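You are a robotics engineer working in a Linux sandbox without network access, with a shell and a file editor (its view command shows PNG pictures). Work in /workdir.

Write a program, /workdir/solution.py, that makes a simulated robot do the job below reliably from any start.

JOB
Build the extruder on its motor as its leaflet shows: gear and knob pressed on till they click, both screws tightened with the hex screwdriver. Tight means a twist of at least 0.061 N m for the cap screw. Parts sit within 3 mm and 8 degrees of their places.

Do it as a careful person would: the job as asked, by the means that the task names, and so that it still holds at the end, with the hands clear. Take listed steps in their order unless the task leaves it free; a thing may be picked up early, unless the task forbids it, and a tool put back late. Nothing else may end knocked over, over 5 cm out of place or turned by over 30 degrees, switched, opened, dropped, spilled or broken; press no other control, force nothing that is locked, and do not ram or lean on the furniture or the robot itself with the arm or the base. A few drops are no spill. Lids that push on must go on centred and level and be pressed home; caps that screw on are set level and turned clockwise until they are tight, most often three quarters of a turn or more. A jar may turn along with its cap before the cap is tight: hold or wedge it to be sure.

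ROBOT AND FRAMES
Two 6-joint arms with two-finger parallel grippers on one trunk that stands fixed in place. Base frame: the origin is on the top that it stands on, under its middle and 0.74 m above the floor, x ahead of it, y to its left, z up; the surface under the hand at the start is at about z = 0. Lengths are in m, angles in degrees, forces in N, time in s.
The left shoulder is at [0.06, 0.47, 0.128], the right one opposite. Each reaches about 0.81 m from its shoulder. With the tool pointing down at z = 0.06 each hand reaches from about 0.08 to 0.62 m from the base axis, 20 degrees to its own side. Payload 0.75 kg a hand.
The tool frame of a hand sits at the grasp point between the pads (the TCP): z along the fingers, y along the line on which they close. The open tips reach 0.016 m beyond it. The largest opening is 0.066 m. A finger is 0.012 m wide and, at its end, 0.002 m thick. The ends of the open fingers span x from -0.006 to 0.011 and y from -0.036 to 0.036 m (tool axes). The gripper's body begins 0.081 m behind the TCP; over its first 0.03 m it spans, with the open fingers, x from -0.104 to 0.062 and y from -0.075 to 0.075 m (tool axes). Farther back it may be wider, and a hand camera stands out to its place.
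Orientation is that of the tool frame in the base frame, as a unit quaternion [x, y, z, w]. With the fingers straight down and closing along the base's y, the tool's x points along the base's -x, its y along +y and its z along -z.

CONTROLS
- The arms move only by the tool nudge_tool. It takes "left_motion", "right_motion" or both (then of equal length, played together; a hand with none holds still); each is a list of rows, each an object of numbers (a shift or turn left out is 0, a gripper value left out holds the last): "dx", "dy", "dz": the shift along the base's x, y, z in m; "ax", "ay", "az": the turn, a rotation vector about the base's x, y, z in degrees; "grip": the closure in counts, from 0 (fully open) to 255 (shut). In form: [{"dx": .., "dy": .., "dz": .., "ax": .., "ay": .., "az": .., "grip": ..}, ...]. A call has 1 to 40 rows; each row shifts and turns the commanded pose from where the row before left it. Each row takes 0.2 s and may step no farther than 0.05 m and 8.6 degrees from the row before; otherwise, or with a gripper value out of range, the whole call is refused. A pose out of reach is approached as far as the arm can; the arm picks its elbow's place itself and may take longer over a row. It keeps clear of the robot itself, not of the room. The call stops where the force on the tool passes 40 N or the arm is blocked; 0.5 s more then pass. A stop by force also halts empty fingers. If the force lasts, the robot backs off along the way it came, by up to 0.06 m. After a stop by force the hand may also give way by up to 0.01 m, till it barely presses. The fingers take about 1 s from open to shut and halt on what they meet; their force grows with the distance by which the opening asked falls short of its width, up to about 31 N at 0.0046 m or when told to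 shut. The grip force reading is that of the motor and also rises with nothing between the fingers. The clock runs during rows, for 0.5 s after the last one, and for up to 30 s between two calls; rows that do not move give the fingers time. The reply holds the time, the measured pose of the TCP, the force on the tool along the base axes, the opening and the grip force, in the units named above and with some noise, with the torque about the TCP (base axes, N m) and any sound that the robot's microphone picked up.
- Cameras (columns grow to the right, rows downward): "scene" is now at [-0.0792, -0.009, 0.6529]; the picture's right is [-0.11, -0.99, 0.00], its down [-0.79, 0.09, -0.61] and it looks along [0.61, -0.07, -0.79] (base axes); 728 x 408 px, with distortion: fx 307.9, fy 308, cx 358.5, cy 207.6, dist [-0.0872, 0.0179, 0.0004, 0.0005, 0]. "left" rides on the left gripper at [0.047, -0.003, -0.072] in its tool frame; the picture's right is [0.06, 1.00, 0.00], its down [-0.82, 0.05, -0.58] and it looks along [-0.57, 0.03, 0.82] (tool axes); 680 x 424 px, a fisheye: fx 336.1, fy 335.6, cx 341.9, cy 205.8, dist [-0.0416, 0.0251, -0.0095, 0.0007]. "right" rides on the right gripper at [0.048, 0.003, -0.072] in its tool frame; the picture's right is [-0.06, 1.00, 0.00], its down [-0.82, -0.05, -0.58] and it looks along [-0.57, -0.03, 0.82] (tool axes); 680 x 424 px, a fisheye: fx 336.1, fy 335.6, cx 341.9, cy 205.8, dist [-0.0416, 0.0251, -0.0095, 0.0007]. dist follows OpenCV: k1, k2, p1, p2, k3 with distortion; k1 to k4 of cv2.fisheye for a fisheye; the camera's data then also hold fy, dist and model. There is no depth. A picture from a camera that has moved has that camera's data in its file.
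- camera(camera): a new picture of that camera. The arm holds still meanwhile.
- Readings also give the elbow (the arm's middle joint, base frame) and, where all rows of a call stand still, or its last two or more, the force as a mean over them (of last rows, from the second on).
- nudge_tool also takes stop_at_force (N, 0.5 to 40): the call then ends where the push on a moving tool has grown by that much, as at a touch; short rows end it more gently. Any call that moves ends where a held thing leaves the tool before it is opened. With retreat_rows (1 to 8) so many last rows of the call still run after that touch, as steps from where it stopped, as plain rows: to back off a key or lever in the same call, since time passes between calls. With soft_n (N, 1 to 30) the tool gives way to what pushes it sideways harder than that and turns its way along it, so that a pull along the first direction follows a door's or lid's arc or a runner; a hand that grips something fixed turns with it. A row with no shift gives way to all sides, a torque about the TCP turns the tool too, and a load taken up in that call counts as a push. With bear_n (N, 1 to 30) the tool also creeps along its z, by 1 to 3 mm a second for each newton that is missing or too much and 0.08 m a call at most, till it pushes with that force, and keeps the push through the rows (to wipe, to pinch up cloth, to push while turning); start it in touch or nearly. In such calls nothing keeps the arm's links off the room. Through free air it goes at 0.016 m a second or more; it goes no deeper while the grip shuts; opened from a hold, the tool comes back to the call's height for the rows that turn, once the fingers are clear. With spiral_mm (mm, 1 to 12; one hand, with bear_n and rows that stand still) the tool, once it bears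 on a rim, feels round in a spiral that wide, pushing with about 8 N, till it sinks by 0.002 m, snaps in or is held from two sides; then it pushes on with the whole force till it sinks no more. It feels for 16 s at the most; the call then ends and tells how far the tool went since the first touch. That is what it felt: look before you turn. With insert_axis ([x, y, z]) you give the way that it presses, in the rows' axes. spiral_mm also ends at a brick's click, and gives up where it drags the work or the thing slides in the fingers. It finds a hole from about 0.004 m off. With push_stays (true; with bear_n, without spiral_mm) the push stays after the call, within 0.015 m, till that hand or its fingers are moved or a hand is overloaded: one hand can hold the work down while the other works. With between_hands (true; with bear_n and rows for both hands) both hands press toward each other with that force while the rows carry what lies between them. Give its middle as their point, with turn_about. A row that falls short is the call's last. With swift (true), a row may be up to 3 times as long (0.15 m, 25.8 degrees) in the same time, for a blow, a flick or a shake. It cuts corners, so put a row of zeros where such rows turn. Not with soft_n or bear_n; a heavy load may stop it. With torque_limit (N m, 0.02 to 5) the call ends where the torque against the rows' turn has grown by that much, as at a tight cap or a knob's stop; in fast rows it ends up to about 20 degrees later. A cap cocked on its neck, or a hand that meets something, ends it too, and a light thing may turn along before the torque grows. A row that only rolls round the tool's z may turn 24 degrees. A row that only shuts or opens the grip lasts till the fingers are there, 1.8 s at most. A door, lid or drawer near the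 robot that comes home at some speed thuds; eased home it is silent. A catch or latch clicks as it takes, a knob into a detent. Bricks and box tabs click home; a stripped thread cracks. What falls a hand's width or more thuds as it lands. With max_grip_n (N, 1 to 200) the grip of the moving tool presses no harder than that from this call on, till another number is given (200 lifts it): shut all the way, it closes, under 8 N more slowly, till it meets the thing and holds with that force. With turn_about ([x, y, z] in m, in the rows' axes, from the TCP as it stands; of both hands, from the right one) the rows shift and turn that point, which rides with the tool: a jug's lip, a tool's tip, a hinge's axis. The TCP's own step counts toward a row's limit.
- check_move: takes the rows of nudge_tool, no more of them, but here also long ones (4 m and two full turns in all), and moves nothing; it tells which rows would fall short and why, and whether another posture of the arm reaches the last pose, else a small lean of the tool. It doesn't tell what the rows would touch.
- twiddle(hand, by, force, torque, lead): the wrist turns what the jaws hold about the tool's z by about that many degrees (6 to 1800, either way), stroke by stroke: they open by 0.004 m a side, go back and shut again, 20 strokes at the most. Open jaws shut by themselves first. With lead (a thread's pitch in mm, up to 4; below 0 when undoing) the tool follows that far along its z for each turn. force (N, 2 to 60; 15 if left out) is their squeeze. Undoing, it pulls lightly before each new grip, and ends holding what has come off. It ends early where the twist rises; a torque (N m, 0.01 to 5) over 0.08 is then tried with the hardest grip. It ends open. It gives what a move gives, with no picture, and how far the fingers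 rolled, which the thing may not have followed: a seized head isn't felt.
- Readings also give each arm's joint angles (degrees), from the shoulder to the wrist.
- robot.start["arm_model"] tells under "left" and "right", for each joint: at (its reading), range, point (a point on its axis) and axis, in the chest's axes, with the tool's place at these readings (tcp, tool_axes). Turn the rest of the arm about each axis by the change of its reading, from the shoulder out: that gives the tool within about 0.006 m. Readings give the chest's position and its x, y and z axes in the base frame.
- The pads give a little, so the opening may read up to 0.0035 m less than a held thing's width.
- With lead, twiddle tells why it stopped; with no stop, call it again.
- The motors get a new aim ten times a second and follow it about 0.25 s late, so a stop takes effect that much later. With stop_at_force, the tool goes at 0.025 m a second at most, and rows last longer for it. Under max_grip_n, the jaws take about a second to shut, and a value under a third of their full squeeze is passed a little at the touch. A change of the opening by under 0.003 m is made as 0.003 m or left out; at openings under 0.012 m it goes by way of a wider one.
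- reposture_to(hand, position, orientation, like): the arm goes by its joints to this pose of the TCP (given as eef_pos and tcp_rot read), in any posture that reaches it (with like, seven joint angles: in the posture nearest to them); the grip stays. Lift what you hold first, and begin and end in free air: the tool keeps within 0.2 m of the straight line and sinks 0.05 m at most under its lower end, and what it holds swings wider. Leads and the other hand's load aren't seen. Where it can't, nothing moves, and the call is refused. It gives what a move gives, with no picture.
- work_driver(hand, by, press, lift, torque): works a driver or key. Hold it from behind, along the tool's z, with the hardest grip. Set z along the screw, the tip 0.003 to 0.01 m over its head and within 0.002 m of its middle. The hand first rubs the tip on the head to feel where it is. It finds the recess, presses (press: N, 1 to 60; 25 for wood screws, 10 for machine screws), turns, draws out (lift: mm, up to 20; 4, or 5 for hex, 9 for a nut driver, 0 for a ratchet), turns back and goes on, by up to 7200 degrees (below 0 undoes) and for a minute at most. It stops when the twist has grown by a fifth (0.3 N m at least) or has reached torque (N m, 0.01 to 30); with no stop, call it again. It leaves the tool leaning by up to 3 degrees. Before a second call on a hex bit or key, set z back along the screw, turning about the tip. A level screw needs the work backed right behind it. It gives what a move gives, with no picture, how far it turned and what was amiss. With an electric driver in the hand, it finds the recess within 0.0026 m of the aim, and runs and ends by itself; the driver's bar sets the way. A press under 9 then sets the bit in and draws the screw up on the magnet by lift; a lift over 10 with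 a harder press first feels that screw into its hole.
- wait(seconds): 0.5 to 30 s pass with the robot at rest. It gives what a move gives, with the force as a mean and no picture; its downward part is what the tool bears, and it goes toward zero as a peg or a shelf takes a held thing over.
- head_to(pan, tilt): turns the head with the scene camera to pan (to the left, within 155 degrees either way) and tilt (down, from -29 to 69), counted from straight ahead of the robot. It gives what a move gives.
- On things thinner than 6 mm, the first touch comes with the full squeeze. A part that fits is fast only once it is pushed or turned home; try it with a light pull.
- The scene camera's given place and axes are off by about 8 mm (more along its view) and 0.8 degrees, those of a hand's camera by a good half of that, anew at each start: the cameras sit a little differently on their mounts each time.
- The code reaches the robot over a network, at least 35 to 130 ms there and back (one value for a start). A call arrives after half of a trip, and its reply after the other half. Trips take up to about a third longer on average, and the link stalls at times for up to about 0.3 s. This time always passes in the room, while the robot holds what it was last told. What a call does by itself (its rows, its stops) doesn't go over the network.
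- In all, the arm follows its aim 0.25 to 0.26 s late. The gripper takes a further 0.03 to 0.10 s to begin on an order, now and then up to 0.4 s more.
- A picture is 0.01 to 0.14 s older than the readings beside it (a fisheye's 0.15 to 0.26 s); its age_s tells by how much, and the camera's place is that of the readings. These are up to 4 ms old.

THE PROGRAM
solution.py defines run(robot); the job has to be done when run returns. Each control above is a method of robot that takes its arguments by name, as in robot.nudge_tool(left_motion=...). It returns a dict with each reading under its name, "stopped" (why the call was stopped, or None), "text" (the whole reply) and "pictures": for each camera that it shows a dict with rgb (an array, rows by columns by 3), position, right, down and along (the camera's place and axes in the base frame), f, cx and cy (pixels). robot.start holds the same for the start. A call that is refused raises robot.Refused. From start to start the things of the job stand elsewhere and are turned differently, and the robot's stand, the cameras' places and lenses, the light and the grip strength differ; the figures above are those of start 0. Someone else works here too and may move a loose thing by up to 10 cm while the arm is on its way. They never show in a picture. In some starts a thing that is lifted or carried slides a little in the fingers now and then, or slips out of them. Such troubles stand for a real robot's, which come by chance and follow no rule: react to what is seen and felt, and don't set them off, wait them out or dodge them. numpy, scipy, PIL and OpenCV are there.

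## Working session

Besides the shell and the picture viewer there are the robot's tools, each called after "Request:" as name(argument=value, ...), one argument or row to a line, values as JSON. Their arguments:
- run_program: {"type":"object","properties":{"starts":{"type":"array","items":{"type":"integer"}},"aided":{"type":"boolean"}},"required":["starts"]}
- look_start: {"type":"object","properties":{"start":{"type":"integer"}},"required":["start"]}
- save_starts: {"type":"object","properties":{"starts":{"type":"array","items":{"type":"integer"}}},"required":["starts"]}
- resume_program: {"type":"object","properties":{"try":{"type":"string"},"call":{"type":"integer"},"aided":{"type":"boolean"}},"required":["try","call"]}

Start 0 reads:
time: 0.0
left_eef_pos: [0.3407, 0.0899, 0.252]
left_tcp_rot: [0.002, 1.0, 0.007, -0.005]
left_wrist_force: [-0.4, 0.3, -0.2]
left_moment: [0.01, 0.0, 0.01]
left_width: 0.066
left_finger_force: 0.1
left_joint angles: [53.6, 26.6, 0.0, 47.5, 0.0, 106.9, 53.3]
left_elbow: [0.171, 0.3191, 0.37]
right_eef_pos: [0.3008, -0.1857, 0.2986]
right_tcp_rot: [-0.003, 1.0, -0.005, -0.004]
right_wrist_force: [-0.1, 0.1, 1.0]
right_moment: [-0.02, 0.01, 0.03]
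right_width: 0.066
right_finger_force: 0.0
right_joint angles: [49.7, 4.9, 0.0, 70.4, 0.0, 105.5, 49.4]
right_elbow: [0.1151, -0.405, 0.4219]
chest position: [-0.0001, -0.0001, 0.128]
chest axes: [[1.0, 0.0004, 0.0], [-0.0004, 1.0, 0.0], [0.0, 0.0, 1.0]]
head pan, tilt: [-6.3, 52.2]
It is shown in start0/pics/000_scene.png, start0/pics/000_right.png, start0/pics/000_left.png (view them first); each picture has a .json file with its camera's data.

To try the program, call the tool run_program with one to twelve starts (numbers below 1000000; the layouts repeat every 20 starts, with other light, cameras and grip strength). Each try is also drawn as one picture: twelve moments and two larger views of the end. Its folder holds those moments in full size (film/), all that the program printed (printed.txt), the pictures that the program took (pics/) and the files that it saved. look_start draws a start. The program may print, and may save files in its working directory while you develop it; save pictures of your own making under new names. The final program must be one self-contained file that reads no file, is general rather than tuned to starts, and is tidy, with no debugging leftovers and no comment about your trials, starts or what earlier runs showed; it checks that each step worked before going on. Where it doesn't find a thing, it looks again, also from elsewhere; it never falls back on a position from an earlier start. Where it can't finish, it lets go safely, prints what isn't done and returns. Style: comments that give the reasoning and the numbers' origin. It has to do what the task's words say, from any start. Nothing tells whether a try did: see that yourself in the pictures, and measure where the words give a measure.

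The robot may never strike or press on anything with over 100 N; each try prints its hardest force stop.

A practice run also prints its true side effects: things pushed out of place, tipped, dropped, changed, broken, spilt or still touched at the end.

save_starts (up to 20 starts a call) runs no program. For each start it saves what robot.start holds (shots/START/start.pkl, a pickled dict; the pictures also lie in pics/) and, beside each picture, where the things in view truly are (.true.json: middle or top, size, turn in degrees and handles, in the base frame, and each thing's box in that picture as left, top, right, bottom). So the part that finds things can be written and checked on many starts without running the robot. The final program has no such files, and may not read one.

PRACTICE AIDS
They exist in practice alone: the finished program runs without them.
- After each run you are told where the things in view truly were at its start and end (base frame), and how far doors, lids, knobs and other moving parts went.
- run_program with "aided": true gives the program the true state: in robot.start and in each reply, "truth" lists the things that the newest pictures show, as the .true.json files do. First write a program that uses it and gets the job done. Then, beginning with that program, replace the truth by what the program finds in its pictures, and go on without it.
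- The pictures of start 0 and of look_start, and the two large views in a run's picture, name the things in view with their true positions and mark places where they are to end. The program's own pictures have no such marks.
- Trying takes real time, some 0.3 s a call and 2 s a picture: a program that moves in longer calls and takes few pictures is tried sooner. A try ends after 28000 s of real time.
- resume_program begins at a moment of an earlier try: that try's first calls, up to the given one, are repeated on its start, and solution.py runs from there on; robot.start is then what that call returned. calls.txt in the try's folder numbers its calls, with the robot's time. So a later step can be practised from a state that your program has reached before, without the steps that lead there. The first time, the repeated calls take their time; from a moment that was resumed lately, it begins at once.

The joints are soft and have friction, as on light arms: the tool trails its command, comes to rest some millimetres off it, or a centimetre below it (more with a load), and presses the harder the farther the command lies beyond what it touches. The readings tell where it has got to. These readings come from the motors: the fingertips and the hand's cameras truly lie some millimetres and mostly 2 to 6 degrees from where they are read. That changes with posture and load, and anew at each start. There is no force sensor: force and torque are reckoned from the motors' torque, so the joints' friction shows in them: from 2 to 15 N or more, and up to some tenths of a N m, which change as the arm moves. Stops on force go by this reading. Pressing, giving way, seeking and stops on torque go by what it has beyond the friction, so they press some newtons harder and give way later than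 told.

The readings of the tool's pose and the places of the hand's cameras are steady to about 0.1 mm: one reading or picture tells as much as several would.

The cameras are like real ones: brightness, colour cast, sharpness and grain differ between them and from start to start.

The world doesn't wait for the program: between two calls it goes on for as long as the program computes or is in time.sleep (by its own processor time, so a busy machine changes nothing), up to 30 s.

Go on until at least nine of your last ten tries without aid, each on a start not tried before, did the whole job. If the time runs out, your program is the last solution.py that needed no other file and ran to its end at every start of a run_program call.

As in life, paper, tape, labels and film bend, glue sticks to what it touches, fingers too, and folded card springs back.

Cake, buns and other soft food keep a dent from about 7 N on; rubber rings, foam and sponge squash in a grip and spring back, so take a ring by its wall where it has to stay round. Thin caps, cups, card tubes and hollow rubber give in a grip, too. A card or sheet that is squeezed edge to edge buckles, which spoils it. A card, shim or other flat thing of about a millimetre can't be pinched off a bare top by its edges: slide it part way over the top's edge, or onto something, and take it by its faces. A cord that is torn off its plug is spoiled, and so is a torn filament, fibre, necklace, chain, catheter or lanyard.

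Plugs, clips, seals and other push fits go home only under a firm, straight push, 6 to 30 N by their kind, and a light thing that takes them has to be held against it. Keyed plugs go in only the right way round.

```bash
cd /workdir; ls -laR . | head -50; cat start0/pics/*.json; nproc; free -g; python3 -c "import cv2, scipy, numpy; print(cv2.__version__, scipy.__version__, numpy.__version__)"
```

```text
.:
total 16
drwxr-xr-x  4 agent agent 4096 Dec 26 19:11 .
drwxr-xr-x 22 root  root  4096 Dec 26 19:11 ..
drwxr-xr-x  2 agent agent 4096 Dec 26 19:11 pics
drwxr-xr-x  3 agent agent 4096 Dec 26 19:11 start0

./pics:
total 8
drwxr-xr-x 2 agent agent 4096 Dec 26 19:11 .
drwxr-xr-x 4 agent agent 4096 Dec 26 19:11 ..

./start0:
total 12
drwxr-xr-x 3 agent agent 4096 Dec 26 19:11 .
drwxr-xr-x 4 agent agent 4096 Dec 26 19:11 ..
drwxr-xr-x 2 agent agent 4096 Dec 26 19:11 pics

./start0/pics:
total 1372
drwxr-xr-x 2 agent agent   4096 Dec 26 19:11 .
drwxr-xr-x 3 agent agent   4096 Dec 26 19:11 ..
-rw-r--r-- 1 agent agent    275 Jan  1  1970 000_left.json
-rw-r--r-- 1 agent agent 439106 Jan  1  1970 000_left.png
-rw-r--r-- 1 agent agent    278 Jan  1  1970 000_right.json
-rw-r--r-- 1 agent agent 446304 Jan  1  1970 000_right.png
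-rw-r--r-- 1 agent agent    278 Jan  1  1970 000_scene.json
-rw-r--r-- 1 agent agent 495205 Jan  1  1970 000_scene.png
{"position": [0.2941, 0.0855, 0.3252], "right": [-0.0561, 0.9983, 0.0147], "down": [0.8221, 0.0379, 0.5681], "along": [0.5666, 0.0439, -0.8228], "f": 336.1, "cx": 341.9, "cy": 205.8, "fy": 335.6, "dist": [-0.0416, 0.0251, -0.0095, 0.0007], "model": "fisheye", "age_s": 0.224}{"position": [0.2538, -0.1831, 0.3699], "right": [0.0538, 0.9985, -0.0105], "down": [0.8212, -0.0382, 0.5695], "along": [0.5682, -0.0392, -0.8219], "f": 336.1, "cx": 341.9, "cy": 205.8, "fy": 335.6, "dist": [-0.0416, 0.0251, -0.0095, 0.0007], "model": "fisheye", "age_s": 0.179}{"position": [-0.0792, -0.009, 0.6529], "right": [-0.1102, -0.9939, 0.0], "down": [-0.7857, 0.0871, -0.6125], "along": [0.6087, -0.0675, -0.7905], "f": 307.9, "cx": 358.5, "cy": 207.6, "fy": 308.0, "dist": [-0.0872, 0.0179, 0.0004, 0.0005, 0], "model": "radial", "age_s": 0.049}2
               total        used        free      shared  buff/cache   available
Mem:               3           0           3           0           0           3
Swap:              0           0           0
4.12.0 1.16.1 2.3.5
```

View /workdir/start0/pics/000_scene.png

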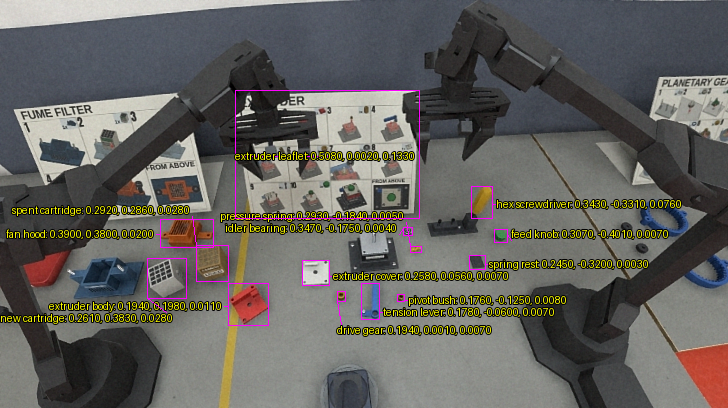

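View /workdir/start0/pics/000_right.png

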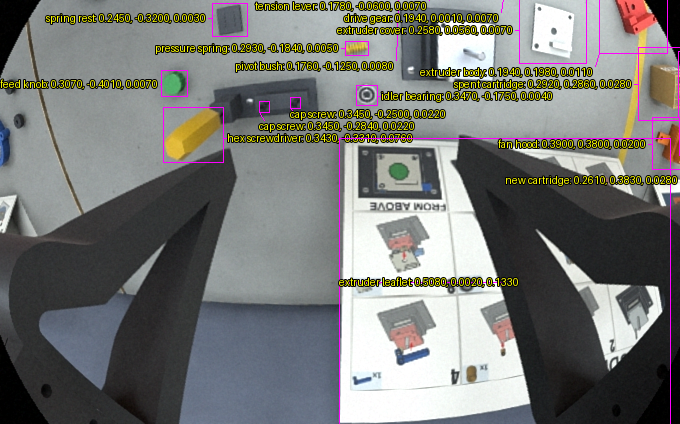

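View /workdir/start0/pics/000_left.png

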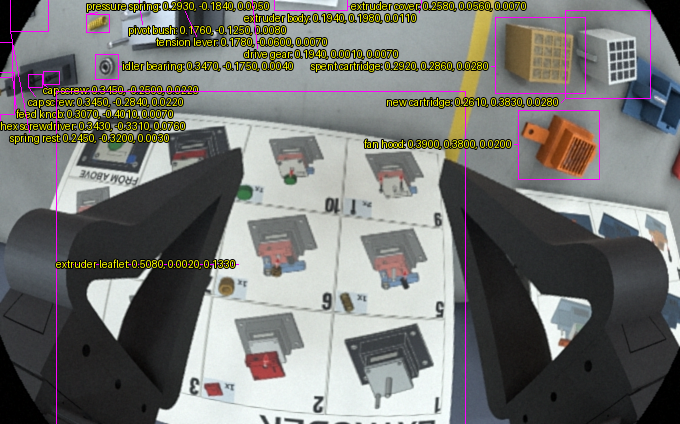

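Request:
save_starts(
  starts=[0,1,2,3,4,5,6,7,8,9,10,11,12,13,14,15,16,17,18,19],
)

```text
shots/0: start.pkl, pics/000_scene.true.json, pics/000_right.true.json, pics/000_left.true.json
shots/1: start.pkl, pics/000_scene.true.json, pics/000_right.true.json, pics/000_left.true.json
shots/2: start.pkl, pics/000_scene.true.json, pics/000_right.true.json, pics/000_left.true.json
shots/3: start.pkl, pics/000_scene.true.json, pics/000_right.true.json, pics/000_left.true.json
shots/4: start.pkl, pics/000_scene.true.json, pics/000_right.true.json, pics/000_left.true.json
shots/5: start.pkl, pics/000_scene.true.json, pics/000_right.true.json, pics/000_left.true.json
shots/6: start.pkl, pics/000_scene.true.json, pics/000_right.true.json, pics/000_left.true.json
shots/7: start.pkl, pics/000_scene.true.json, pics/000_right.true.json, pics/000_left.true.json
shots/8: start.pkl, pics/000_scene.true.json, pics/000_right.true.json, pics/000_left.true.json
shots/9: start.pkl, pics/000_scene.true.json, pics/000_right.true.json, pics/000_left.true.json
shots/10: start.pkl, pics/000_scene.true.json, pics/000_right.true.json, pics/000_left.true.json
shots/11: start.pkl, pics/000_scene.true.json, pics/000_right.true.json, pics/000_left.true.json
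shots/12: start.pkl, pics/000_scene.true.json, pics/000_right.true.json, pics/000_left.true.json
shots/13: start.pkl, pics/000_scene.true.json, pics/000_right.true.json, pics/000_left.true.json
shots/14: start.pkl, pics/000_scene.true.json, pics/000_right.true.json, pics/000_left.true.json
shots/15: start.pkl, pics/000_scene.true.json, pics/000_right.true.json, pics/000_left.true.json
shots/16: start.pkl, pics/000_scene.true.json, pics/000_right.true.json, pics/000_left.true.json
shots/17: start.pkl, pics/000_scene.true.json, pics/000_right.true.json, pics/000_left.true.json
shots/18: start.pkl, pics/000_scene.true.json, pics/000_right.true.json, pics/000_left.true.json
shots/19: start.pkl, pics/000_scene.true.json, pics/000_right.true.json, pics/000_left.true.json
```

Request:
look_start(
  start=1,
)

```text
time: 0.0
left_eef_pos: [0.3105, 0.1689, 0.2754]
left_tcp_rot: [0.001, 1.0, 0.006, -0.005]
left_wrist_force: [-0.9, 0.4, 0.5]
left_moment: [0.02, 0.01, 0.0]
left_width: 0.066
left_finger_force: 0.0
left_joint angles: [50.3, 8.0, 0.0, 70.8, 0.0, 102.1, 50.1]
left_elbow: [0.1239, 0.3932, 0.4172]
right_eef_pos: [0.3312, -0.1209, 0.2529]
right_tcp_rot: [-0.003, 1.0, -0.006, -0.005]
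right_wrist_force: [0.2, -0.8, -0.9]
right_moment: [0.0, -0.03, 0.01]
right_width: 0.066
right_finger_force: 0.1
right_joint angles: [52.1, 18.4, 0.0, 60.3, 0.1, 102.3, 51.8]
right_elbow: [0.1531, -0.351, 0.3941]
chest position: [-0.0001, -0.0, 0.1279]
chest axes: [[1.0, 0.0004, 0.0], [-0.0004, 1.0, 0.0], [0.0, 0.0, 1.0]]
head pan, tilt: [-2.5, 55.3]
pictures: runs/002_start1/pics/000_scene.png, runs/002_start1/pics/000_right.png, runs/002_start1/pics/000_left.png
```

```bash
cd /workdir; ls shots/0 shots/0/pics; cat shots/0/pics/000_scene.true.json; echo; python3 -c "
import pickle
d=pickle.load(open('shots/0/start.pkl','rb'))
for k,v in d.items():
    if k=='pictures':
        for c,p in v.items():
            print(c,{kk:(vv if kk!='rgb' else vv.shape) for kk,vv in p.items()})
    else: print(k,':',v)
"
```

```text
shots/0:
pics
start.pkl

shots/0/pics:
000_left.json
000_left.png
000_left.true.json
000_right.json
000_right.png
000_right.true.json
000_scene.json
000_scene.png
000_scene.true.json
{"time_s": 0.0, "things": [{"name": "extruder body", "centre": [0.194, 0.198, 0.011], "size": [0.059, 0.059, 0.022], "yaw": 122.0, "tilt": 0, "foot_top_z": [0.0, 0.022], "box": [228, 283, 268, 325]}, {"name": "pivot bush", "centre": [0.176, -0.125, 0.008], "size": [0.011, 0.011, 0.016], "yaw": -98.0, "tilt": 0, "foot_top_z": [0.0, 0.016], "box": [397, 294, 404, 301]}, {"name": "tension lever", "centre": [0.178, -0.06, 0.007], "size": [0.075, 0.038, 0.014], "yaw": 172.0, "tilt": 0, "foot_top_z": [0.0, 0.014], "box": [361, 283, 379, 319]}, {"name": "idler bearing", "centre": [0.347, -0.175, 0.004], "size": [0.022, 0.022, 0.007], "yaw": 35.0, "tilt": 0, "foot_top_z": [0.0, 0.007], "box": [403, 227, 412, 235]}, {"name": "extruder cover", "centre": [0.258, 0.056, 0.007], "size": [0.059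, 0.059, 0.014], "yaw": -93.0, "tilt": 0, "foot_top_z": [0.0, 0.014], "box": [302, 260, 329, 285]}, {"name": "pressure spring", "centre": [0.293, -0.184, 0.005], "size": [0.011, 0.023, 0.011], "yaw": 12.0, "tilt": 0, "foot_top_z": [0.0, 0.011], "box": [410, 246, 421, 252]}, {"name": "cap screw", "centre": [0.345, -0.25, 0.022], "size": [0.008, 0.008, 0.035], "yaw": 90.0, "tilt": 0, "foot_top_z": [0.004, 0.039]}, {"name": "cap screw", "centre": [0.345, -0.284, 0.022], "size": [0.008, 0.008, 0.035], "yaw": 90.0, "tilt": 0, "foot_top_z": [0.004, 0.039]}, {"name": "drive gear", "centre": [0.194, 0.001, 0.007], "size": [0.018, 0.018, 0.014], "yaw": -158.0, "tilt": 0, "foot_top_z": [0.0, 0.014], "box": [337, 291, 345, 301]}, {"name": "feed knob", "centre": [0.307, -0.401, 0.007], "size": [0.028, 0.028, 0.014], "yaw": 174.0, "tilt": 0, "foot_top_z": [0.0, 0.014], "box": [494, 229, 507, 242]}, {"name": "hex screwdriver", "centre": [0.343, -0.331, 0.076], "size": [0.028, 0.024, 0.143], "yaw": -90.0, "tilt": 2, "foot_top_z": [0.003, 0.148], "box": [471, 186, 492, 218]}, {"name": "extruder leaflet", "centre": [0.508, 0.002, 0.133], "size": [0.42, 0.193, 0.265], "yaw": -94.0, "tilt": 0, "foot_top_z": [0.0, 0.265], "box": [235, 90, 419, 218]}, {"name": "spent cartridge", "centre": [0.292, 0.286, 0.028], "size": [0.05, 0.054, 0.056], "yaw": -78.0, "tilt": 0, "foot_top_z": [0.0, 0.056], "box": [196, 245, 228, 281]}, {"name": "spring rest", "centre": [0.245, -0.32, 0.003], "size": [0.028, 0.032, 0.005], "yaw": -90.0, "tilt": 0, "foot_top_z": [0.0, 0.005], "box": [469, 255, 485, 269]}, {"name": "fan hood", "centre": [0.39, 0.38, 0.02], "size": [0.134, 0.062, 0.04], "yaw": -96.0, "tilt": 0, "foot_top_z": [0.0, 0.04], "box": [160, 219, 213, 247]}, {"name": "new cartridge", "centre": [0.261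, 0.383, 0.028], "size": [0.05, 0.054, 0.056], "yaw": -155.0, "tilt": 0, "foot_top_z": [0.0, 0.056], "box": [147, 258, 186, 298]}]}
stopped : None
text : time: 0.0
left_eef_pos: [0.3407, 0.0899, 0.252]
left_tcp_rot: [0.002, 1.0, 0.007, -0.005]
left_wrist_force: [-0.4, 0.3, -0.2]
left_moment: [0.01, 0.0, 0.01]
left_width: 0.066
left_finger_force: 0.1
left_joint angles: [53.6, 26.6, 0.0, 47.5, 0.0, 106.9, 53.3]
left_elbow: [0.171, 0.3191, 0.37]
right_eef_pos: [0.3008, -0.1857, 0.2986]
right_tcp_rot: [-0.003, 1.0, -0.005, -0.004]
right_wrist_force: [-0.1, 0.1, 1.0]
right_moment: [-0.02, 0.01, 0.03]
right_width: 0.066
right_finger_force: 0.0
right_joint angles: [49.7, 4.9, 0.0, 70.4, 0.0, 105.5, 49.4]
right_elbow: [0.1151, -0.405, 0.4219]
chest position: [-0.0001, -0.0001, 0.128]
chest axes: [[1.0, 0.0004, 0.0], [-0.0004, 1.0, 0.0], [0.0, 0.0, 1.0]]
head pan, tilt: [-6.3, 52.2]
time : 0.0
left_eef_pos : [0.3407, 0.0899, 0.252]
left_tcp_rot : [0.002, 1.0, 0.007, -0.005]
left_wrist_force : [-0.4, 0.3, -0.2]
left_moment : [0.01, 0.0, 0.01]
left_width : 0.066
left_finger_force : 0.1
left_joint angles : [53.6, 26.6, 0.0, 47.5, 0.0, 106.9, 53.3]
left_elbow : [0.171, 0.3191, 0.37]
right_eef_pos : [0.3008, -0.1857, 0.2986]
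right_tcp_rot : [-0.003, 1.0, -0.005, -0.004]
right_wrist_force : [-0.1, 0.1, 1.0]
right_moment : [-0.02, 0.01, 0.03]
right_width : 0.066
right_finger_force : 0.0
right_joint angles : [49.7, 4.9, 0.0, 70.4, 0.0, 105.5, 49.4]
right_elbow : [0.1151, -0.405, 0.4219]
chest position : [-0.0001, -0.0001, 0.128]
chest axes : [[1.0, 0.0004, 0.0], [-0.0004, 1.0, 0.0], [0.0, 0.0, 1.0]]
head pan, tilt : [-6.3, 52.2]
scene {'position': array([-0.0792, -0.009 ,  0.6529]), 'right': array([-0.1102, -0.9939,  0.    ]), 'down': array([-0.7857,  0.0871, -0.6125]), 'along': array([ 0.6087, -0.0675, -0.7905]), 'f': 307.9, 'cx': 358.5, 'cy': 207.6, 'fy': 308.0, 'dist': array([-0.0872,  0.0179,  0.0004,  0.0005,  0.    ]), 'model': 'radial', 'age_s': 0.049, 'rgb': (408, 728, 3)}
right {'position': array([ 0.2538, -0.1831,  0.3699]), 'right': array([ 0.0538,  0.9985, -0.0105]), 'down': array([ 0.8212, -0.0382,  0.5695]), 'along': array([ 0.5682, -0.0392, -0.8219]), 'f': 336.1, 'cx': 341.9, 'cy': 205.8, 'fy': 335.6, 'dist': array([-0.0416,  0.0251, -0.0095,  0.0007]), 'model': 'fisheye', 'age_s': 0.179, 'rgb': (424, 680, 3)}
left {'position': array([0.2941, 0.0855, 0.3252]), 'right': array([-0.0561,  0.9983,  0.0147]), 'down': array([0.8221, 0.0379, 0.5681]), 'along': array([ 0.5666,  0.0439, -0.8228]), 'f': 336.1, 'cx': 341.9, 'cy': 205.8, 'fy': 335.6, 'dist': array([-0.0416,  0.0251, -0.0095,  0.0007]), 'model': 'fisheye', 'age_s': 0.224, 'rgb': (424, 680, 3)}
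arm_model : {'left': {'at': [53.57, 26.62, 0.0, 47.48, 0.01, 106.93, 53.28], 'range': [[-175.0, 175.0], [-104.0, 70.0], [0.0, 0.0], [2.0, 178.0], [-175.0, 175.0], [-105.0, 126.0], [-175.0, 175.0]], 'point': [[0.06, 0.47, -0.048], [0.06, 0.47, 0.0], [0.06, 0.47, 0.0], [0.1714, 0.319, 0.2416], [0.2857, 0.1642, 0.2963], [0.3428, 0.0869, 0.3237], [0.3416, 0.0884, 0.219]], 'axis': [[0.0, 0.0, -1.0], [0.8046, 0.5938, 0.0], [0.0, 0.0, 0.0], [0.8046, 0.5938, 0.0], [-0.5711, 0.7738, -0.2739], [0.8046, 0.5938, -0.0001], [0.0108, -0.0144, 0.9998]], 'slides': [False, False, False, False, False, False, False], 'tcp': [0.3407, 0.0897, 0.124], 'tool_axes': [[-0.9999, 0.0042, 0.0101], [0.0044, 0.9999, 0.0144], [-0.01, 0.0144, -0.9998]]}, 'right': {'at': [49.73, 4.89, 0.0, 70.39, 0.02, 105.48, 49.4], 'range': [[-175.0, 175.0], [-104.0, 70.0], [0.0, 0.0], [2.0, 178.0], [-175.0, 175.0], [-105.0, 126.0], [-175.0, 175.0]], 'point': [[0.06, -0.47, -0.048], [0.06, -0.47, 0.0], [0.06, -0.47, 0.0], [0.1149, -0.4052, 0.2939], [0.2399, -0.2576, 0.3447], [0.3025, -0.1838, 0.3701], [0.3015, -0.1849, 0.2653]], 'axis': [[0.0, 0.0, 1.0], [-0.763, 0.6464, 0.0], [0.0, 0.0, 0.0], [-0.763, 0.6464, 0.0], [0.6252, 0.7379, 0.254], [-0.763, 0.6464, 0.0004], [-0.0089, -0.0099, -0.9999]], 'slides': [False, False, False, False, False, False, False], 'tcp': [0.3008, -0.1858, 0.1704], 'tool_axes': [[-1.0, -0.0051, 0.0081], [-0.0051, 0.9999, -0.0098], [-0.0081, -0.0099, -0.9999]]}}
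```

View /workdir/runs/002_start1/pics/000_scene.png

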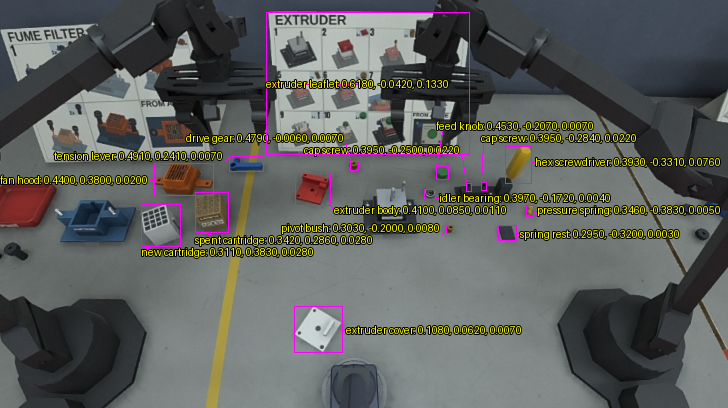

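```bash
cd /workdir; mkdir -p dev; cat > dev/lay.py <<'E'
import json,pickle,numpy as np,cv2
names=["extruder body","pivot bush","tension lever","idler bearing","extruder cover","pressure spring","drive gear","feed knob","hex screwdriver","extruder leaflet","spring rest","cap screw"]
T={}
for s in range(20):
    th={}
    for c in ['scene','left','right']:
        for t in json.load(open(f'shots/{s}/pics/000_{c}.true.json'))['things']:
            th.setdefault(t['name'],{})[tuple(t['centre'])]=t
    T[s]=th
alln=set()
for s in T: alln|=set(T[s])
print(alln)
for n in names:
    print(n)
    for s in range(20):
        print('  ',s,[(t['centre'],t['size'],t['yaw'],t['tilt']) for t in T[s].get(n,{}).values()])
E
python3 dev/lay.py
python3 -c "
import pickle,numpy as np,cv2
ims=[pickle.load(open(f'shots/{s}/start.pkl','rb'))['pictures']['scene']['rgb'] for s in range(20)]
for k in range(0,20,6):
    sub=ims[k:k+6]
    while len(sub)<6: sub.append(np.zeros_like(ims[0]))
    m=np.vstack([np.hstack(sub[i:i+2]) for i in range(0,6,2)])
    cv2.imwrite(f'dev/m{k}.png',m[...,::-1])
"
```

```text
{'extruder leaflet', 'spring rest', 'fume filter leaflet', 'tension lever', 'feed knob', 'spent cartridge', 'pressure spring', 'extruder body', 'idler bearing', 'hex screwdriver', 'fan hood', 'new cartridge', 'cap screw', 'drive gear', 'filter tub', 'extruder cover', 'pivot bush'}
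extruder body
   0 [([0.194, 0.198, 0.011], [0.059, 0.059, 0.022], 122.0, 0)]
   1 [([0.41, 0.085, 0.011], [0.059, 0.059, 0.022], 72.0, 0)]
   2 [([0.206, 0.043, 0.011], [0.059, 0.059, 0.022], 143.0, 0)]
   3 [([0.446, 0.072, 0.011], [0.059, 0.059, 0.022], 121.0, 0)]
   4 [([0.324, 0.141, 0.011], [0.059, 0.059, 0.022], 174.0, 0)]
   5 [([0.414, -0.122, 0.011], [0.059, 0.059, 0.022], -161.0, 0)]
   6 [([0.271, 0.151, 0.011], [0.059, 0.059, 0.022], -93.0, 0)]
   7 [([0.338, 0.132, 0.011], [0.059, 0.059, 0.022], 120.0, 0)]
   8 [([0.218, 0.022, 0.011], [0.059, 0.059, 0.022], -35.0, 0)]
   9 [([0.341, 0.231, 0.011], [0.059, 0.059, 0.022], 127.0, 0)]
   10 [([0.207, 0.148, 0.011], [0.059, 0.059, 0.022], 55.0, 0)]
   11 [([0.169, -0.063, 0.011], [0.059, 0.059, 0.022], -103.0, 0)]
   12 [([0.241, 0.144, 0.011], [0.059, 0.059, 0.022], -111.0, 0)]
   13 [([0.415, 0.221, 0.011], [0.059, 0.059, 0.022], -111.0, 0)]
   14 [([0.111, -0.047, 0.011], [0.059, 0.059, 0.022], 175.0, 0)]
   15 [([0.128, -0.052, 0.011], [0.059, 0.059, 0.022], -140.0, 0)]
   16 [([0.193, 0.199, 0.011], [0.059, 0.059, 0.022], 64.0, 0)]
   17 [([0.318, 0.055, 0.011], [0.059, 0.059, 0.022], -11.0, 0)]
   18 [([0.369, 0.111, 0.011], [0.059, 0.059, 0.022], -95.0, 0)]
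   19 [([0.11, 0.085, 0.011], [0.059, 0.059, 0.022], -31.0, 0)]
pivot bush
   0 [([0.176, -0.125, 0.008], [0.011, 0.011, 0.016], -98.0, 0)]
   1 [([0.303, -0.2, 0.008], [0.011, 0.011, 0.016], -126.0, 0)]
   2 [([0.407, 0.047, 0.008], [0.011, 0.011, 0.016], 16.0, 0)]
   3 [([0.457, -0.104, 0.008], [0.011, 0.011, 0.016], 7.0, 0)]
   4 [([0.074, -0.127, 0.008], [0.011, 0.011, 0.016], 9.0, 0)]
   5 [([0.336, 0.194, 0.008], [0.011, 0.011, 0.016], 156.0, 0)]
   6 [([0.21, -0.183, 0.008], [0.011, 0.011, 0.016], -41.0, 0)]
   7 [([0.188, -0.122, 0.008], [0.011, 0.011, 0.016], -179.0, 0)]
   8 [([0.405, 0.287, 0.008], [0.011, 0.011, 0.016], -161.0, 0)]
   9 [([0.423, 0.094, 0.008], [0.011, 0.011, 0.016], 20.0, 0)]
   10 [([0.115, -0.057, 0.008], [0.011, 0.011, 0.016], -48.0, 0)]
   11 [([0.343, -0.123, 0.008], [0.011, 0.011, 0.016], -158.0, 0)]
   12 [([0.379, 0.007, 0.008], [0.011, 0.011, 0.016], -7.0, 0)]
   13 [([0.39, 0.021, 0.008], [0.011, 0.011, 0.016], -99.0, 0)]
   14 [([0.168, -0.043, 0.008], [0.011, 0.011, 0.016], -167.0, 0)]
   15 [([0.492, 0.222, 0.008], [0.011, 0.011, 0.016], 43.0, 0)]
   16 [([0.102, 0.271, 0.008], [0.011, 0.011, 0.016], 129.0, 0)]
   17 [([0.414, -0.203, 0.008], [0.011, 0.011, 0.016], 170.0, 0)]
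   18 [([0.309, 0.108, 0.008], [0.011, 0.011, 0.016], -16.0, 0)]
   19 [([0.271, 0.179, 0.008], [0.011, 0.011, 0.016], -16.0, 0)]
tension lever
   0 [([0.178, -0.06, 0.007], [0.075, 0.038, 0.014], 172.0, 0)]
   1 [([0.491, 0.241, 0.007], [0.075, 0.038, 0.014], 89.0, 0)]
   2 [([0.184, -0.112, 0.007], [0.075, 0.038, 0.014], -13.0, 0)]
   3 [([0.358, 0.242, 0.007], [0.075, 0.038, 0.014], -79.0, 0)]
   4 [([0.39, 0.006, 0.007], [0.075, 0.038, 0.014], -40.0, 0)]
   5 [([0.207, 0.241, 0.007], [0.075, 0.038, 0.014], 134.0, 0)]
   6 [([0.137, 0.203, 0.007], [0.075, 0.038, 0.014], 122.0, 0)]
   7 [([0.219, 0.036, 0.007], [0.075, 0.038, 0.014], -18.0, 0)]
   8 [([0.322, 0.117, 0.007], [0.075, 0.038, 0.014], 80.0, 0)]
   9 [([0.213, 0.133, 0.007], [0.075, 0.038, 0.014], -31.0, 0)]
   10 [([0.3, 0.153, 0.007], [0.075, 0.038, 0.014], 102.0, 0)]
   11 [([0.139, 0.142, 0.007], [0.075, 0.038, 0.014], -79.0, 0)]
   12 [([0.02, 0.113, 0.007], [0.075, 0.038, 0.014], 16.0, 0)]
   13 [([0.31, 0.159, 0.007], [0.075, 0.038, 0.014], 73.0, 0)]
   14 [([0.366, 0.018, 0.007], [0.075, 0.038, 0.014], -56.0, 0)]
   15 [([0.201, 0.125, 0.007], [0.075, 0.038, 0.014], -106.0, 0)]
   16 [([0.324, 0.145, 0.007], [0.075, 0.038, 0.014], -144.0, 0)]
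   17 [([0.098, 0.054, 0.007], [0.075, 0.038, 0.014], 69.0, 0)]
   18 [([0.197, 0.15, 0.007], [0.075, 0.038, 0.014], 2.0, 0)]
   19 [([0.137, -0.205, 0.007], [0.075, 0.038, 0.014], -26.0, 0)]
idler bearing
   0 [([0.347, -0.175, 0.004], [0.022, 0.022, 0.007], 35.0, 0)]
   1 [([0.397, -0.172, 0.004], [0.022, 0.022, 0.007], 57.0, 0)]
   2 [([0.398, -0.13, 0.004], [0.022, 0.022, 0.007], -71.0, 0)]
   3 [([0.459, -0.162, 0.004], [0.022, 0.022, 0.007], 175.0, 0)]
   4 [([0.133, -0.334, 0.004], [0.022, 0.022, 0.007], 63.0, 0)]
   5 [([0.378, 0.144, 0.004], [0.022, 0.022, 0.007], 22.0, 0)]
   6 [([0.363, -0.08, 0.004], [0.022, 0.022, 0.007], -64.0, 0)]
   7 [([0.231, -0.338, 0.004], [0.022, 0.022, 0.007], -80.0, 0)]
   8 [([0.379, 0.143, 0.004], [0.022, 0.022, 0.007], 75.0, 0)]
   9 [([0.447, 0.012, 0.004], [0.022, 0.022, 0.007], 24.0, 0)]
   10 [([0.196, -0.193, 0.004], [0.022, 0.022, 0.007], 61.0, 0)]
   11 [([0.283, -0.082, 0.004], [0.022, 0.022, 0.007], 89.0, 0)]
   12 [([0.163, -0.025, 0.004], [0.022, 0.022, 0.007], -37.0, 0)]
   13 [([0.217, 0.122, 0.004], [0.022, 0.022, 0.007], 2.0, 0)]
   14 [([0.399, -0.238, 0.004], [0.022, 0.022, 0.007], 71.0, 0)]
   15 [([0.269, -0.164, 0.004], [0.022, 0.022, 0.007], 173.0, 0)]
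   16 [([0.429, -0.168, 0.004], [0.022, 0.022, 0.007], -120.0, 0)]
   17 [([0.252, -0.248, 0.004], [0.022, 0.022, 0.007], -175.0, 0)]
   18 [([0.228, -0.05, 0.004], [0.022, 0.022, 0.007], 166.0, 0)]
   19 [([0.412, -0.179, 0.004], [0.022, 0.022, 0.007], -5.0, 0)]
extruder cover
   0 [([0.258, 0.056, 0.007], [0.059, 0.059, 0.014], -93.0, 0)]
   1 [([0.108, 0.062, 0.007], [0.059, 0.059, 0.014], 148.0, 0)]
   2 [([0.358, 0.253, 0.007], [0.059, 0.059, 0.014], 175.0, 0)]
   3 [([0.451, 0.371, 0.007], [0.059, 0.059, 0.014], -153.0, 0)]
   4 [([0.153, 0.146, 0.007], [0.059, 0.059, 0.014], 110.0, 0)]
   5 [([0.35, 0.065, 0.007], [0.059, 0.059, 0.014], -163.0, 0)]
   6 [([0.468, 0.233, 0.007], [0.059, 0.059, 0.014], 152.0, 0)]
   7 [([0.27, -0.17, 0.007], [0.059, 0.059, 0.014], -101.0, 0)]
   8 [([0.42, -0.107, 0.007], [0.059, 0.059, 0.014], -138.0, 0)]
   9 [([0.348, 0.332, 0.007], [0.059, 0.059, 0.014], -29.0, 0)]
   10 [([0.445, 0.13, 0.007], [0.059, 0.059, 0.014], 92.0, 0)]
   11 [([0.276, 0.179, 0.007], [0.059, 0.059, 0.014], -6.0, 0)]
   12 [([0.395, 0.15, 0.007], [0.059, 0.059, 0.014], -141.0, 0)]
   13 [([0.224, -0.055, 0.007], [0.059, 0.059, 0.014], 63.0, 0)]
   14 [([0.3, 0.117, 0.007], [0.059, 0.059, 0.014], -80.0, 0)]
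   15 [([0.407, 0.141, 0.007], [0.059, 0.059, 0.014], -52.0, 0)]
   16 [([0.311, 0.283, 0.007], [0.059, 0.059, 0.014], 143.0, 0)]
   17 [([0.161, -0.124, 0.007], [0.059, 0.059, 0.014], 27.0, 0)]
   18 [([0.398, 0.229, 0.007], [0.059, 0.059, 0.014], -175.0, 0)]
   19 [([0.269, 0.03, 0.007], [0.059, 0.059, 0.014], 95.0, 0)]
pressure spring
   0 [([0.293, -0.184, 0.005], [0.011, 0.023, 0.011], 12.0, 0)]
   1 [([0.346, -0.383, 0.005], [0.011, 0.023, 0.011], 66.0, 0)]
   2 [([0.45, -0.005, 0.005], [0.011, 0.023, 0.011], 74.0, 0)]
   3 [([0.376, 0.172, 0.005], [0.011, 0.023, 0.011], -122.0, 0)]
   4 [([0.177, -0.295, 0.005], [0.011, 0.023, 0.011], 156.0, 0)]
   5 [([0.246, -0.211, 0.005], [0.011, 0.023, 0.011], 21.0, 0)]
   6 [([0.379, 0.034, 0.005], [0.011, 0.023, 0.011], -168.0, 0)]
   7 [([0.48, -0.107, 0.005], [0.011, 0.023, 0.011], 105.0, 0)]
   8 [([0.444, 0.005, 0.005], [0.011, 0.023, 0.011], 142.0, 0)]
   9 [([0.335, -0.089, 0.005], [0.011, 0.023, 0.011], 57.0, 0)]
   10 [([0.446, -0.16, 0.005], [0.011, 0.023, 0.011], -37.0, 0)]
   11 [([0.17, -0.149, 0.005], [0.011, 0.023, 0.011], -116.0, 0)]
   12 [([0.387, 0.068, 0.005], [0.011, 0.023, 0.011], -162.0, 0)]
   13 [([0.401, -0.137, 0.005], [0.011, 0.023, 0.011], 77.0, 0)]
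   14 [([0.416, -0.114, 0.005], [0.011, 0.023, 0.011], 3.0, 0)]
   15 [([0.394, -0.159, 0.005], [0.011, 0.023, 0.011], 170.0, 0)]
   16 [([0.307, -0.092, 0.005], [0.011, 0.023, 0.011], 48.0, 0)]
   17 [([0.183, -0.189, 0.005], [0.011, 0.023, 0.011], 71.0, 0)]
   18 [([0.219, -0.221, 0.005], [0.011, 0.023, 0.011], -10.0, 0)]
   19 [([0.174, -0.104, 0.005], [0.011, 0.023, 0.011], -57.0, 0)]
drive gear
   0 [([0.194, 0.001, 0.007], [0.018, 0.018, 0.014], -158.0, 0)]
   1 [([0.479, -0.006, 0.007], [0.018, 0.018, 0.014], 169.0, 0)]
   2 [([0.343, 0.081, 0.007], [0.018, 0.018, 0.014], 169.0, 0)]
   3 [([0.448, 0.199, 0.007], [0.018, 0.018, 0.014], -101.0, 0)]
   4 [([0.194, 0.081, 0.007], [0.018, 0.018, 0.014], 159.0, 0)]
   5 [([0.525, -0.276, 0.007], [0.018, 0.018, 0.014], -105.0, 0)]
   6 [([0.238, 0.009, 0.007], [0.018, 0.018, 0.014], 7.0, 0)]
   7 [([0.463, -0.142, 0.007], [0.018, 0.018, 0.014], -4.0, 0)]
   8 [([0.32, -0.368, 0.007], [0.018, 0.018, 0.014], 82.0, 0)]
   9 [([0.401, -0.252, 0.007], [0.018, 0.018, 0.014], 77.0, 0)]
   10 [([0.272, -0.001, 0.007], [0.018, 0.018, 0.014], -163.0, 0)]
   11 [([0.22, -0.138, 0.007], [0.018, 0.018, 0.014], 159.0, 0)]
   12 [([0.201, -0.081, 0.007], [0.018, 0.018, 0.014], 178.0, 0)]
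   13 [([0.423, -0.032, 0.007], [0.018, 0.018, 0.014], -5.0, 0)]
   14 [([0.271, -0.252, 0.007], [0.018, 0.018, 0.014], 74.0, 0)]
   15 [([0.226, -0.206, 0.007], [0.018, 0.018, 0.014], -91.0, 0)]
   16 [([0.433, -0.05, 0.007], [0.018, 0.018, 0.014], -95.0, 0)]
   17 [([0.364, -0.077, 0.007], [0.018, 0.018, 0.014], -120.0, 0)]
   18 [([0.078, -0.203, 0.007], [0.018, 0.018, 0.014], -59.0, 0)]
   19 [([0.417, -0.054, 0.007], [0.018, 0.018, 0.014], -140.0, 0)]
feed knob
   0 [([0.307, -0.401, 0.007], [0.028, 0.028, 0.014], 174.0, 0)]
   1 [([0.453, -0.207, 0.007], [0.028, 0.028, 0.014], -131.0, 0)]
   2 [([0.42, -0.058, 0.007], [0.028, 0.028, 0.014], 17.0, 0)]
   3 [([0.275, -0.116, 0.007], [0.028, 0.028, 0.014], -11.0, 0)]
   4 [([0.065, -0.239, 0.007], [0.028, 0.028, 0.014], 37.0, 0)]
   5 [([0.144, -0.06, 0.007], [0.028, 0.028, 0.014], -67.0, 0)]
   6 [([0.181, -0.059, 0.007], [0.028, 0.028, 0.014], -99.0, 0)]
   7 [([0.342, -0.374, 0.007], [0.028, 0.028, 0.014], 103.0, 0)]
   8 [([0.386, 0.051, 0.007], [0.028, 0.028, 0.014], -10.0, 0)]
   9 [([0.216, 0.009, 0.007], [0.028, 0.028, 0.014], -139.0, 0)]
   10 [([0.454, -0.22, 0.007], [0.028, 0.028, 0.014], 157.0, 0)]
   11 [([0.393, 0.058, 0.007], [0.028, 0.028, 0.014], -149.0, 0)]
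   12 [([0.349, -0.078, 0.007], [0.028, 0.028, 0.014], -81.0, 0)]
   13 [([0.212, -0.292, 0.007], [0.028, 0.028, 0.014], 123.0, 0)]
   14 [([0.112, -0.281, 0.007], [0.028, 0.028, 0.014], -35.0, 0)]
   15 [([0.438, -0.037, 0.007], [0.028, 0.028, 0.014], 35.0, 0)]
   16 [([0.101, 0.052, 0.007], [0.028, 0.028, 0.014], -160.0, 0)]
   17 [([0.23, -0.2, 0.007], [0.028, 0.028, 0.014], 71.0, 0)]
   18 [([0.432, 0.006, 0.007], [0.028, 0.028, 0.014], -138.0, 0)]
   19 [([0.249, -0.493, 0.007], [0.028, 0.028, 0.014], -25.0, 0)]
hex screwdriver
   0 [([0.343, -0.331, 0.076], [0.028, 0.024, 0.143], -90.0, 2)]
   1 [([0.393, -0.331, 0.076], [0.028, 0.024, 0.143], -90.0, 2)]
   2 [([0.393, -0.281, 0.076], [0.028, 0.024, 0.143], -90.0, 2)]
   3 [([0.393, -0.181, 0.076], [0.028, 0.024, 0.143], -90.0, 2)]
   4 [([0.343, -0.281, 0.076], [0.028, 0.024, 0.143], -90.0, 2)]
   5 [([0.393, -0.281, 0.076], [0.028, 0.024, 0.143], -90.0, 2)]
   6 [([0.343, -0.231, 0.076], [0.028, 0.024, 0.143], -90.0, 2)]
   7 [([0.393, -0.331, 0.076], [0.028, 0.024, 0.143], -90.0, 2)]
   8 [([0.393, -0.281, 0.076], [0.028, 0.024, 0.143], -90.0, 2)]
   9 [([0.393, -0.181, 0.076], [0.028, 0.024, 0.143], -90.0, 2)]
   10 [([0.393, -0.331, 0.076], [0.028, 0.024, 0.143], -90.0, 2)]
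   11 [([0.343, -0.231, 0.076], [0.028, 0.024, 0.143], -90.0, 2)]
   12 [([0.343, -0.231, 0.076], [0.028, 0.024, 0.143], -90.0, 2)]
   13 [([0.393, -0.281, 0.076], [0.028, 0.024, 0.143], -90.0, 2)]
   14 [([0.343, -0.381, 0.076], [0.028, 0.024, 0.143], -90.0, 2)]
   15 [([0.393, -0.281, 0.076], [0.028, 0.024, 0.143], -90.0, 2)]
   16 [([0.343, -0.231, 0.076], [0.028, 0.024, 0.143], -90.0, 2)]
   17 [([0.343, -0.331, 0.076], [0.028, 0.024, 0.143], -90.0, 2)]
   18 [([0.393, -0.281, 0.076], [0.028, 0.024, 0.143], -90.0, 2)]
   19 [([0.343, -0.381, 0.076], [0.028, 0.024, 0.143], -90.0, 2)]
extruder leaflet
   0 [([0.508, 0.002, 0.133], [0.42, 0.193, 0.265], -94.0, 0)]
   1 [([0.618, -0.042, 0.133], [0.42, 0.193, 0.265], -92.0, 0)]
   2 [([0.609, 0.034, 0.133], [0.42, 0.193, 0.265], -86.0, 0)]
   3 [([0.611, 0.077, 0.133], [0.42, 0.193, 0.265], -92.0, 0)]
   4 [([0.555, 0.049, 0.133], [0.42, 0.193, 0.265], -88.0, 0)]
   5 [([0.569, 0.098, 0.133], [0.42, 0.193, 0.265], -90.0, 0)]
   6 [([0.538, -0.104, 0.133], [0.42, 0.193, 0.265], -92.0, 0)]
   7 [([0.621, -0.063, 0.133], [0.42, 0.193, 0.265], -91.0, 0)]
   8 [([0.582, -0.021, 0.133], [0.42, 0.193, 0.265], -91.0, 0)]
   9 [([0.619, 0.191, 0.133], [0.42, 0.193, 0.265], -92.0, 0)]
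   10 [([0.601, -0.153, 0.133], [0.42, 0.193, 0.265], -87.0, 0)]
   11 [([0.55, 0.101, 0.133], [0.42, 0.193, 0.265], -86.0, 0)]
   12 [([0.57, 0.033, 0.133], [0.42, 0.193, 0.265], -89.0, 0)]
   13 [([0.607, -0.077, 0.133], [0.42, 0.193, 0.265], -94.0, 0)]
   14 [([0.567, -0.076, 0.133], [0.42, 0.193, 0.265], -90.0, 0)]
   15 [([0.597, -0.032, 0.133], [0.42, 0.193, 0.265], -90.0, 0)]
   16 [([0.572, 0.01, 0.133], [0.42, 0.193, 0.265], -89.0, 0)]
   17 [([0.555, -0.076, 0.133], [0.42, 0.193, 0.265], -90.0, 0)]
   18 [([0.598, 0.022, 0.133], [0.42, 0.193, 0.265], -90.0, 0)]
   19 []
spring rest
   0 [([0.245, -0.32, 0.003], [0.028, 0.032, 0.005], -90.0, 0)]
   1 [([0.295, -0.32, 0.003], [0.028, 0.032, 0.005], -90.0, 0)]
   2 [([0.295, -0.27, 0.003], [0.028, 0.032, 0.005], -90.0, 0)]
   3 [([0.295, -0.17, 0.003], [0.028, 0.032, 0.005], -90.0, 0)]
   4 [([0.245, -0.27, 0.003], [0.028, 0.032, 0.005], -90.0, 0)]
   5 [([0.295, -0.27, 0.003], [0.028, 0.032, 0.005], -90.0, 0)]
   6 [([0.245, -0.22, 0.003], [0.028, 0.032, 0.005], -90.0, 0)]
   7 [([0.295, -0.32, 0.003], [0.028, 0.032, 0.005], -90.0, 0)]
   8 [([0.295, -0.27, 0.003], [0.028, 0.032, 0.005], -90.0, 0)]
   9 [([0.295, -0.17, 0.003], [0.028, 0.032, 0.005], -90.0, 0)]
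   10 [([0.295, -0.32, 0.003], [0.028, 0.032, 0.005], -90.0, 0)]
   11 [([0.245, -0.22, 0.003], [0.028, 0.032, 0.005], -90.0, 0)]
   12 [([0.245, -0.22, 0.003], [0.028, 0.032, 0.005], -90.0, 0)]
   13 [([0.295, -0.27, 0.003], [0.028, 0.032, 0.005], -90.0, 0)]
   14 [([0.245, -0.37, 0.003], [0.028, 0.032, 0.005], -90.0, 0)]
   15 [([0.295, -0.27, 0.003], [0.028, 0.032, 0.005], -90.0, 0)]
   16 [([0.245, -0.22, 0.003], [0.028, 0.032, 0.005], -90.0, 0)]
   17 [([0.245, -0.32, 0.003], [0.028, 0.032, 0.005], -90.0, 0)]
   18 [([0.295, -0.27, 0.003], [0.028, 0.032, 0.005], -90.0, 0)]
   19 [([0.245, -0.37, 0.003], [0.028, 0.032, 0.005], -90.0, 0)]
cap screw
   0 [([0.345, -0.25, 0.022], [0.008, 0.008, 0.035], 90.0, 0), ([0.345, -0.284, 0.022], [0.008, 0.008, 0.035], 90.0, 0)]
   1 [([0.395, -0.25, 0.022], [0.008, 0.008, 0.035], 90.0, 0), ([0.395, -0.284, 0.022], [0.008, 0.008, 0.035], 90.0, 0)]
   2 [([0.395, -0.2, 0.022], [0.008, 0.008, 0.035], 90.0, 0), ([0.395, -0.234, 0.022], [0.008, 0.008, 0.035], 90.0, 0)]
   3 [([0.395, -0.1, 0.022], [0.008, 0.008, 0.035], 90.0, 0), ([0.395, -0.134, 0.022], [0.008, 0.008, 0.035], 90.0, 0)]
   4 [([0.345, -0.2, 0.022], [0.008, 0.008, 0.035], 90.0, 0), ([0.345, -0.234, 0.022], [0.008, 0.008, 0.035], 90.0, 0)]
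   5 [([0.395, -0.2, 0.022], [0.008, 0.008, 0.035], 90.0, 0), ([0.395, -0.234, 0.022], [0.008, 0.008, 0.035], 90.0, 0)]
   6 [([0.345, -0.15, 0.022], [0.008, 0.008, 0.035], 90.0, 0), ([0.345, -0.184, 0.022], [0.008, 0.008, 0.035], 90.0, 0)]
   7 [([0.395, -0.25, 0.022], [0.008, 0.008, 0.035], 90.0, 0), ([0.395, -0.284, 0.022], [0.008, 0.008, 0.035], 90.0, 0)]
   8 [([0.395, -0.2, 0.022], [0.008, 0.008, 0.035], 90.0, 0), ([0.395, -0.234, 0.022], [0.008, 0.008, 0.035], 90.0, 0)]
   9 [([0.395, -0.1, 0.022], [0.008, 0.008, 0.035], 90.0, 0), ([0.395, -0.134, 0.022], [0.008, 0.008, 0.035], 90.0, 0)]
   10 [([0.395, -0.25, 0.022], [0.008, 0.008, 0.035], 90.0, 0), ([0.395, -0.284, 0.022], [0.008, 0.008, 0.035], 90.0, 0)]
   11 [([0.345, -0.15, 0.022], [0.008, 0.008, 0.035], 90.0, 0), ([0.345, -0.184, 0.022], [0.008, 0.008, 0.035], 90.0, 0)]
   12 [([0.345, -0.15, 0.022], [0.008, 0.008, 0.035], 90.0, 0), ([0.345, -0.184, 0.022], [0.008, 0.008, 0.035], 90.0, 0)]
   13 [([0.395, -0.2, 0.022], [0.008, 0.008, 0.035], 90.0, 0), ([0.395, -0.234, 0.022], [0.008, 0.008, 0.035], 90.0, 0)]
   14 [([0.345, -0.3, 0.022], [0.008, 0.008, 0.035], 90.0, 0), ([0.345, -0.334, 0.022], [0.008, 0.008, 0.035], 90.0, 0)]
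   15 [([0.395, -0.2, 0.022], [0.008, 0.008, 0.035], 90.0, 0), ([0.395, -0.234, 0.022], [0.008, 0.008, 0.035], 90.0, 0)]
   16 [([0.345, -0.15, 0.022], [0.008, 0.008, 0.035], 90.0, 0), ([0.345, -0.184, 0.022], [0.008, 0.008, 0.035], 90.0, 0)]
   17 [([0.345, -0.25, 0.022], [0.008, 0.008, 0.035], 90.0, 0), ([0.345, -0.284, 0.022], [0.008, 0.008, 0.035], 90.0, 0)]
   18 [([0.395, -0.2, 0.022], [0.008, 0.008, 0.035], 90.0, 0), ([0.395, -0.234, 0.022], [0.008, 0.008, 0.035], 90.0, 0)]
   19 [([0.345, -0.3, 0.022], [0.008, 0.008, 0.035], 90.0, 0), ([0.345, -0.334, 0.022], [0.008, 0.008, 0.035], 90.0, 0)]
```

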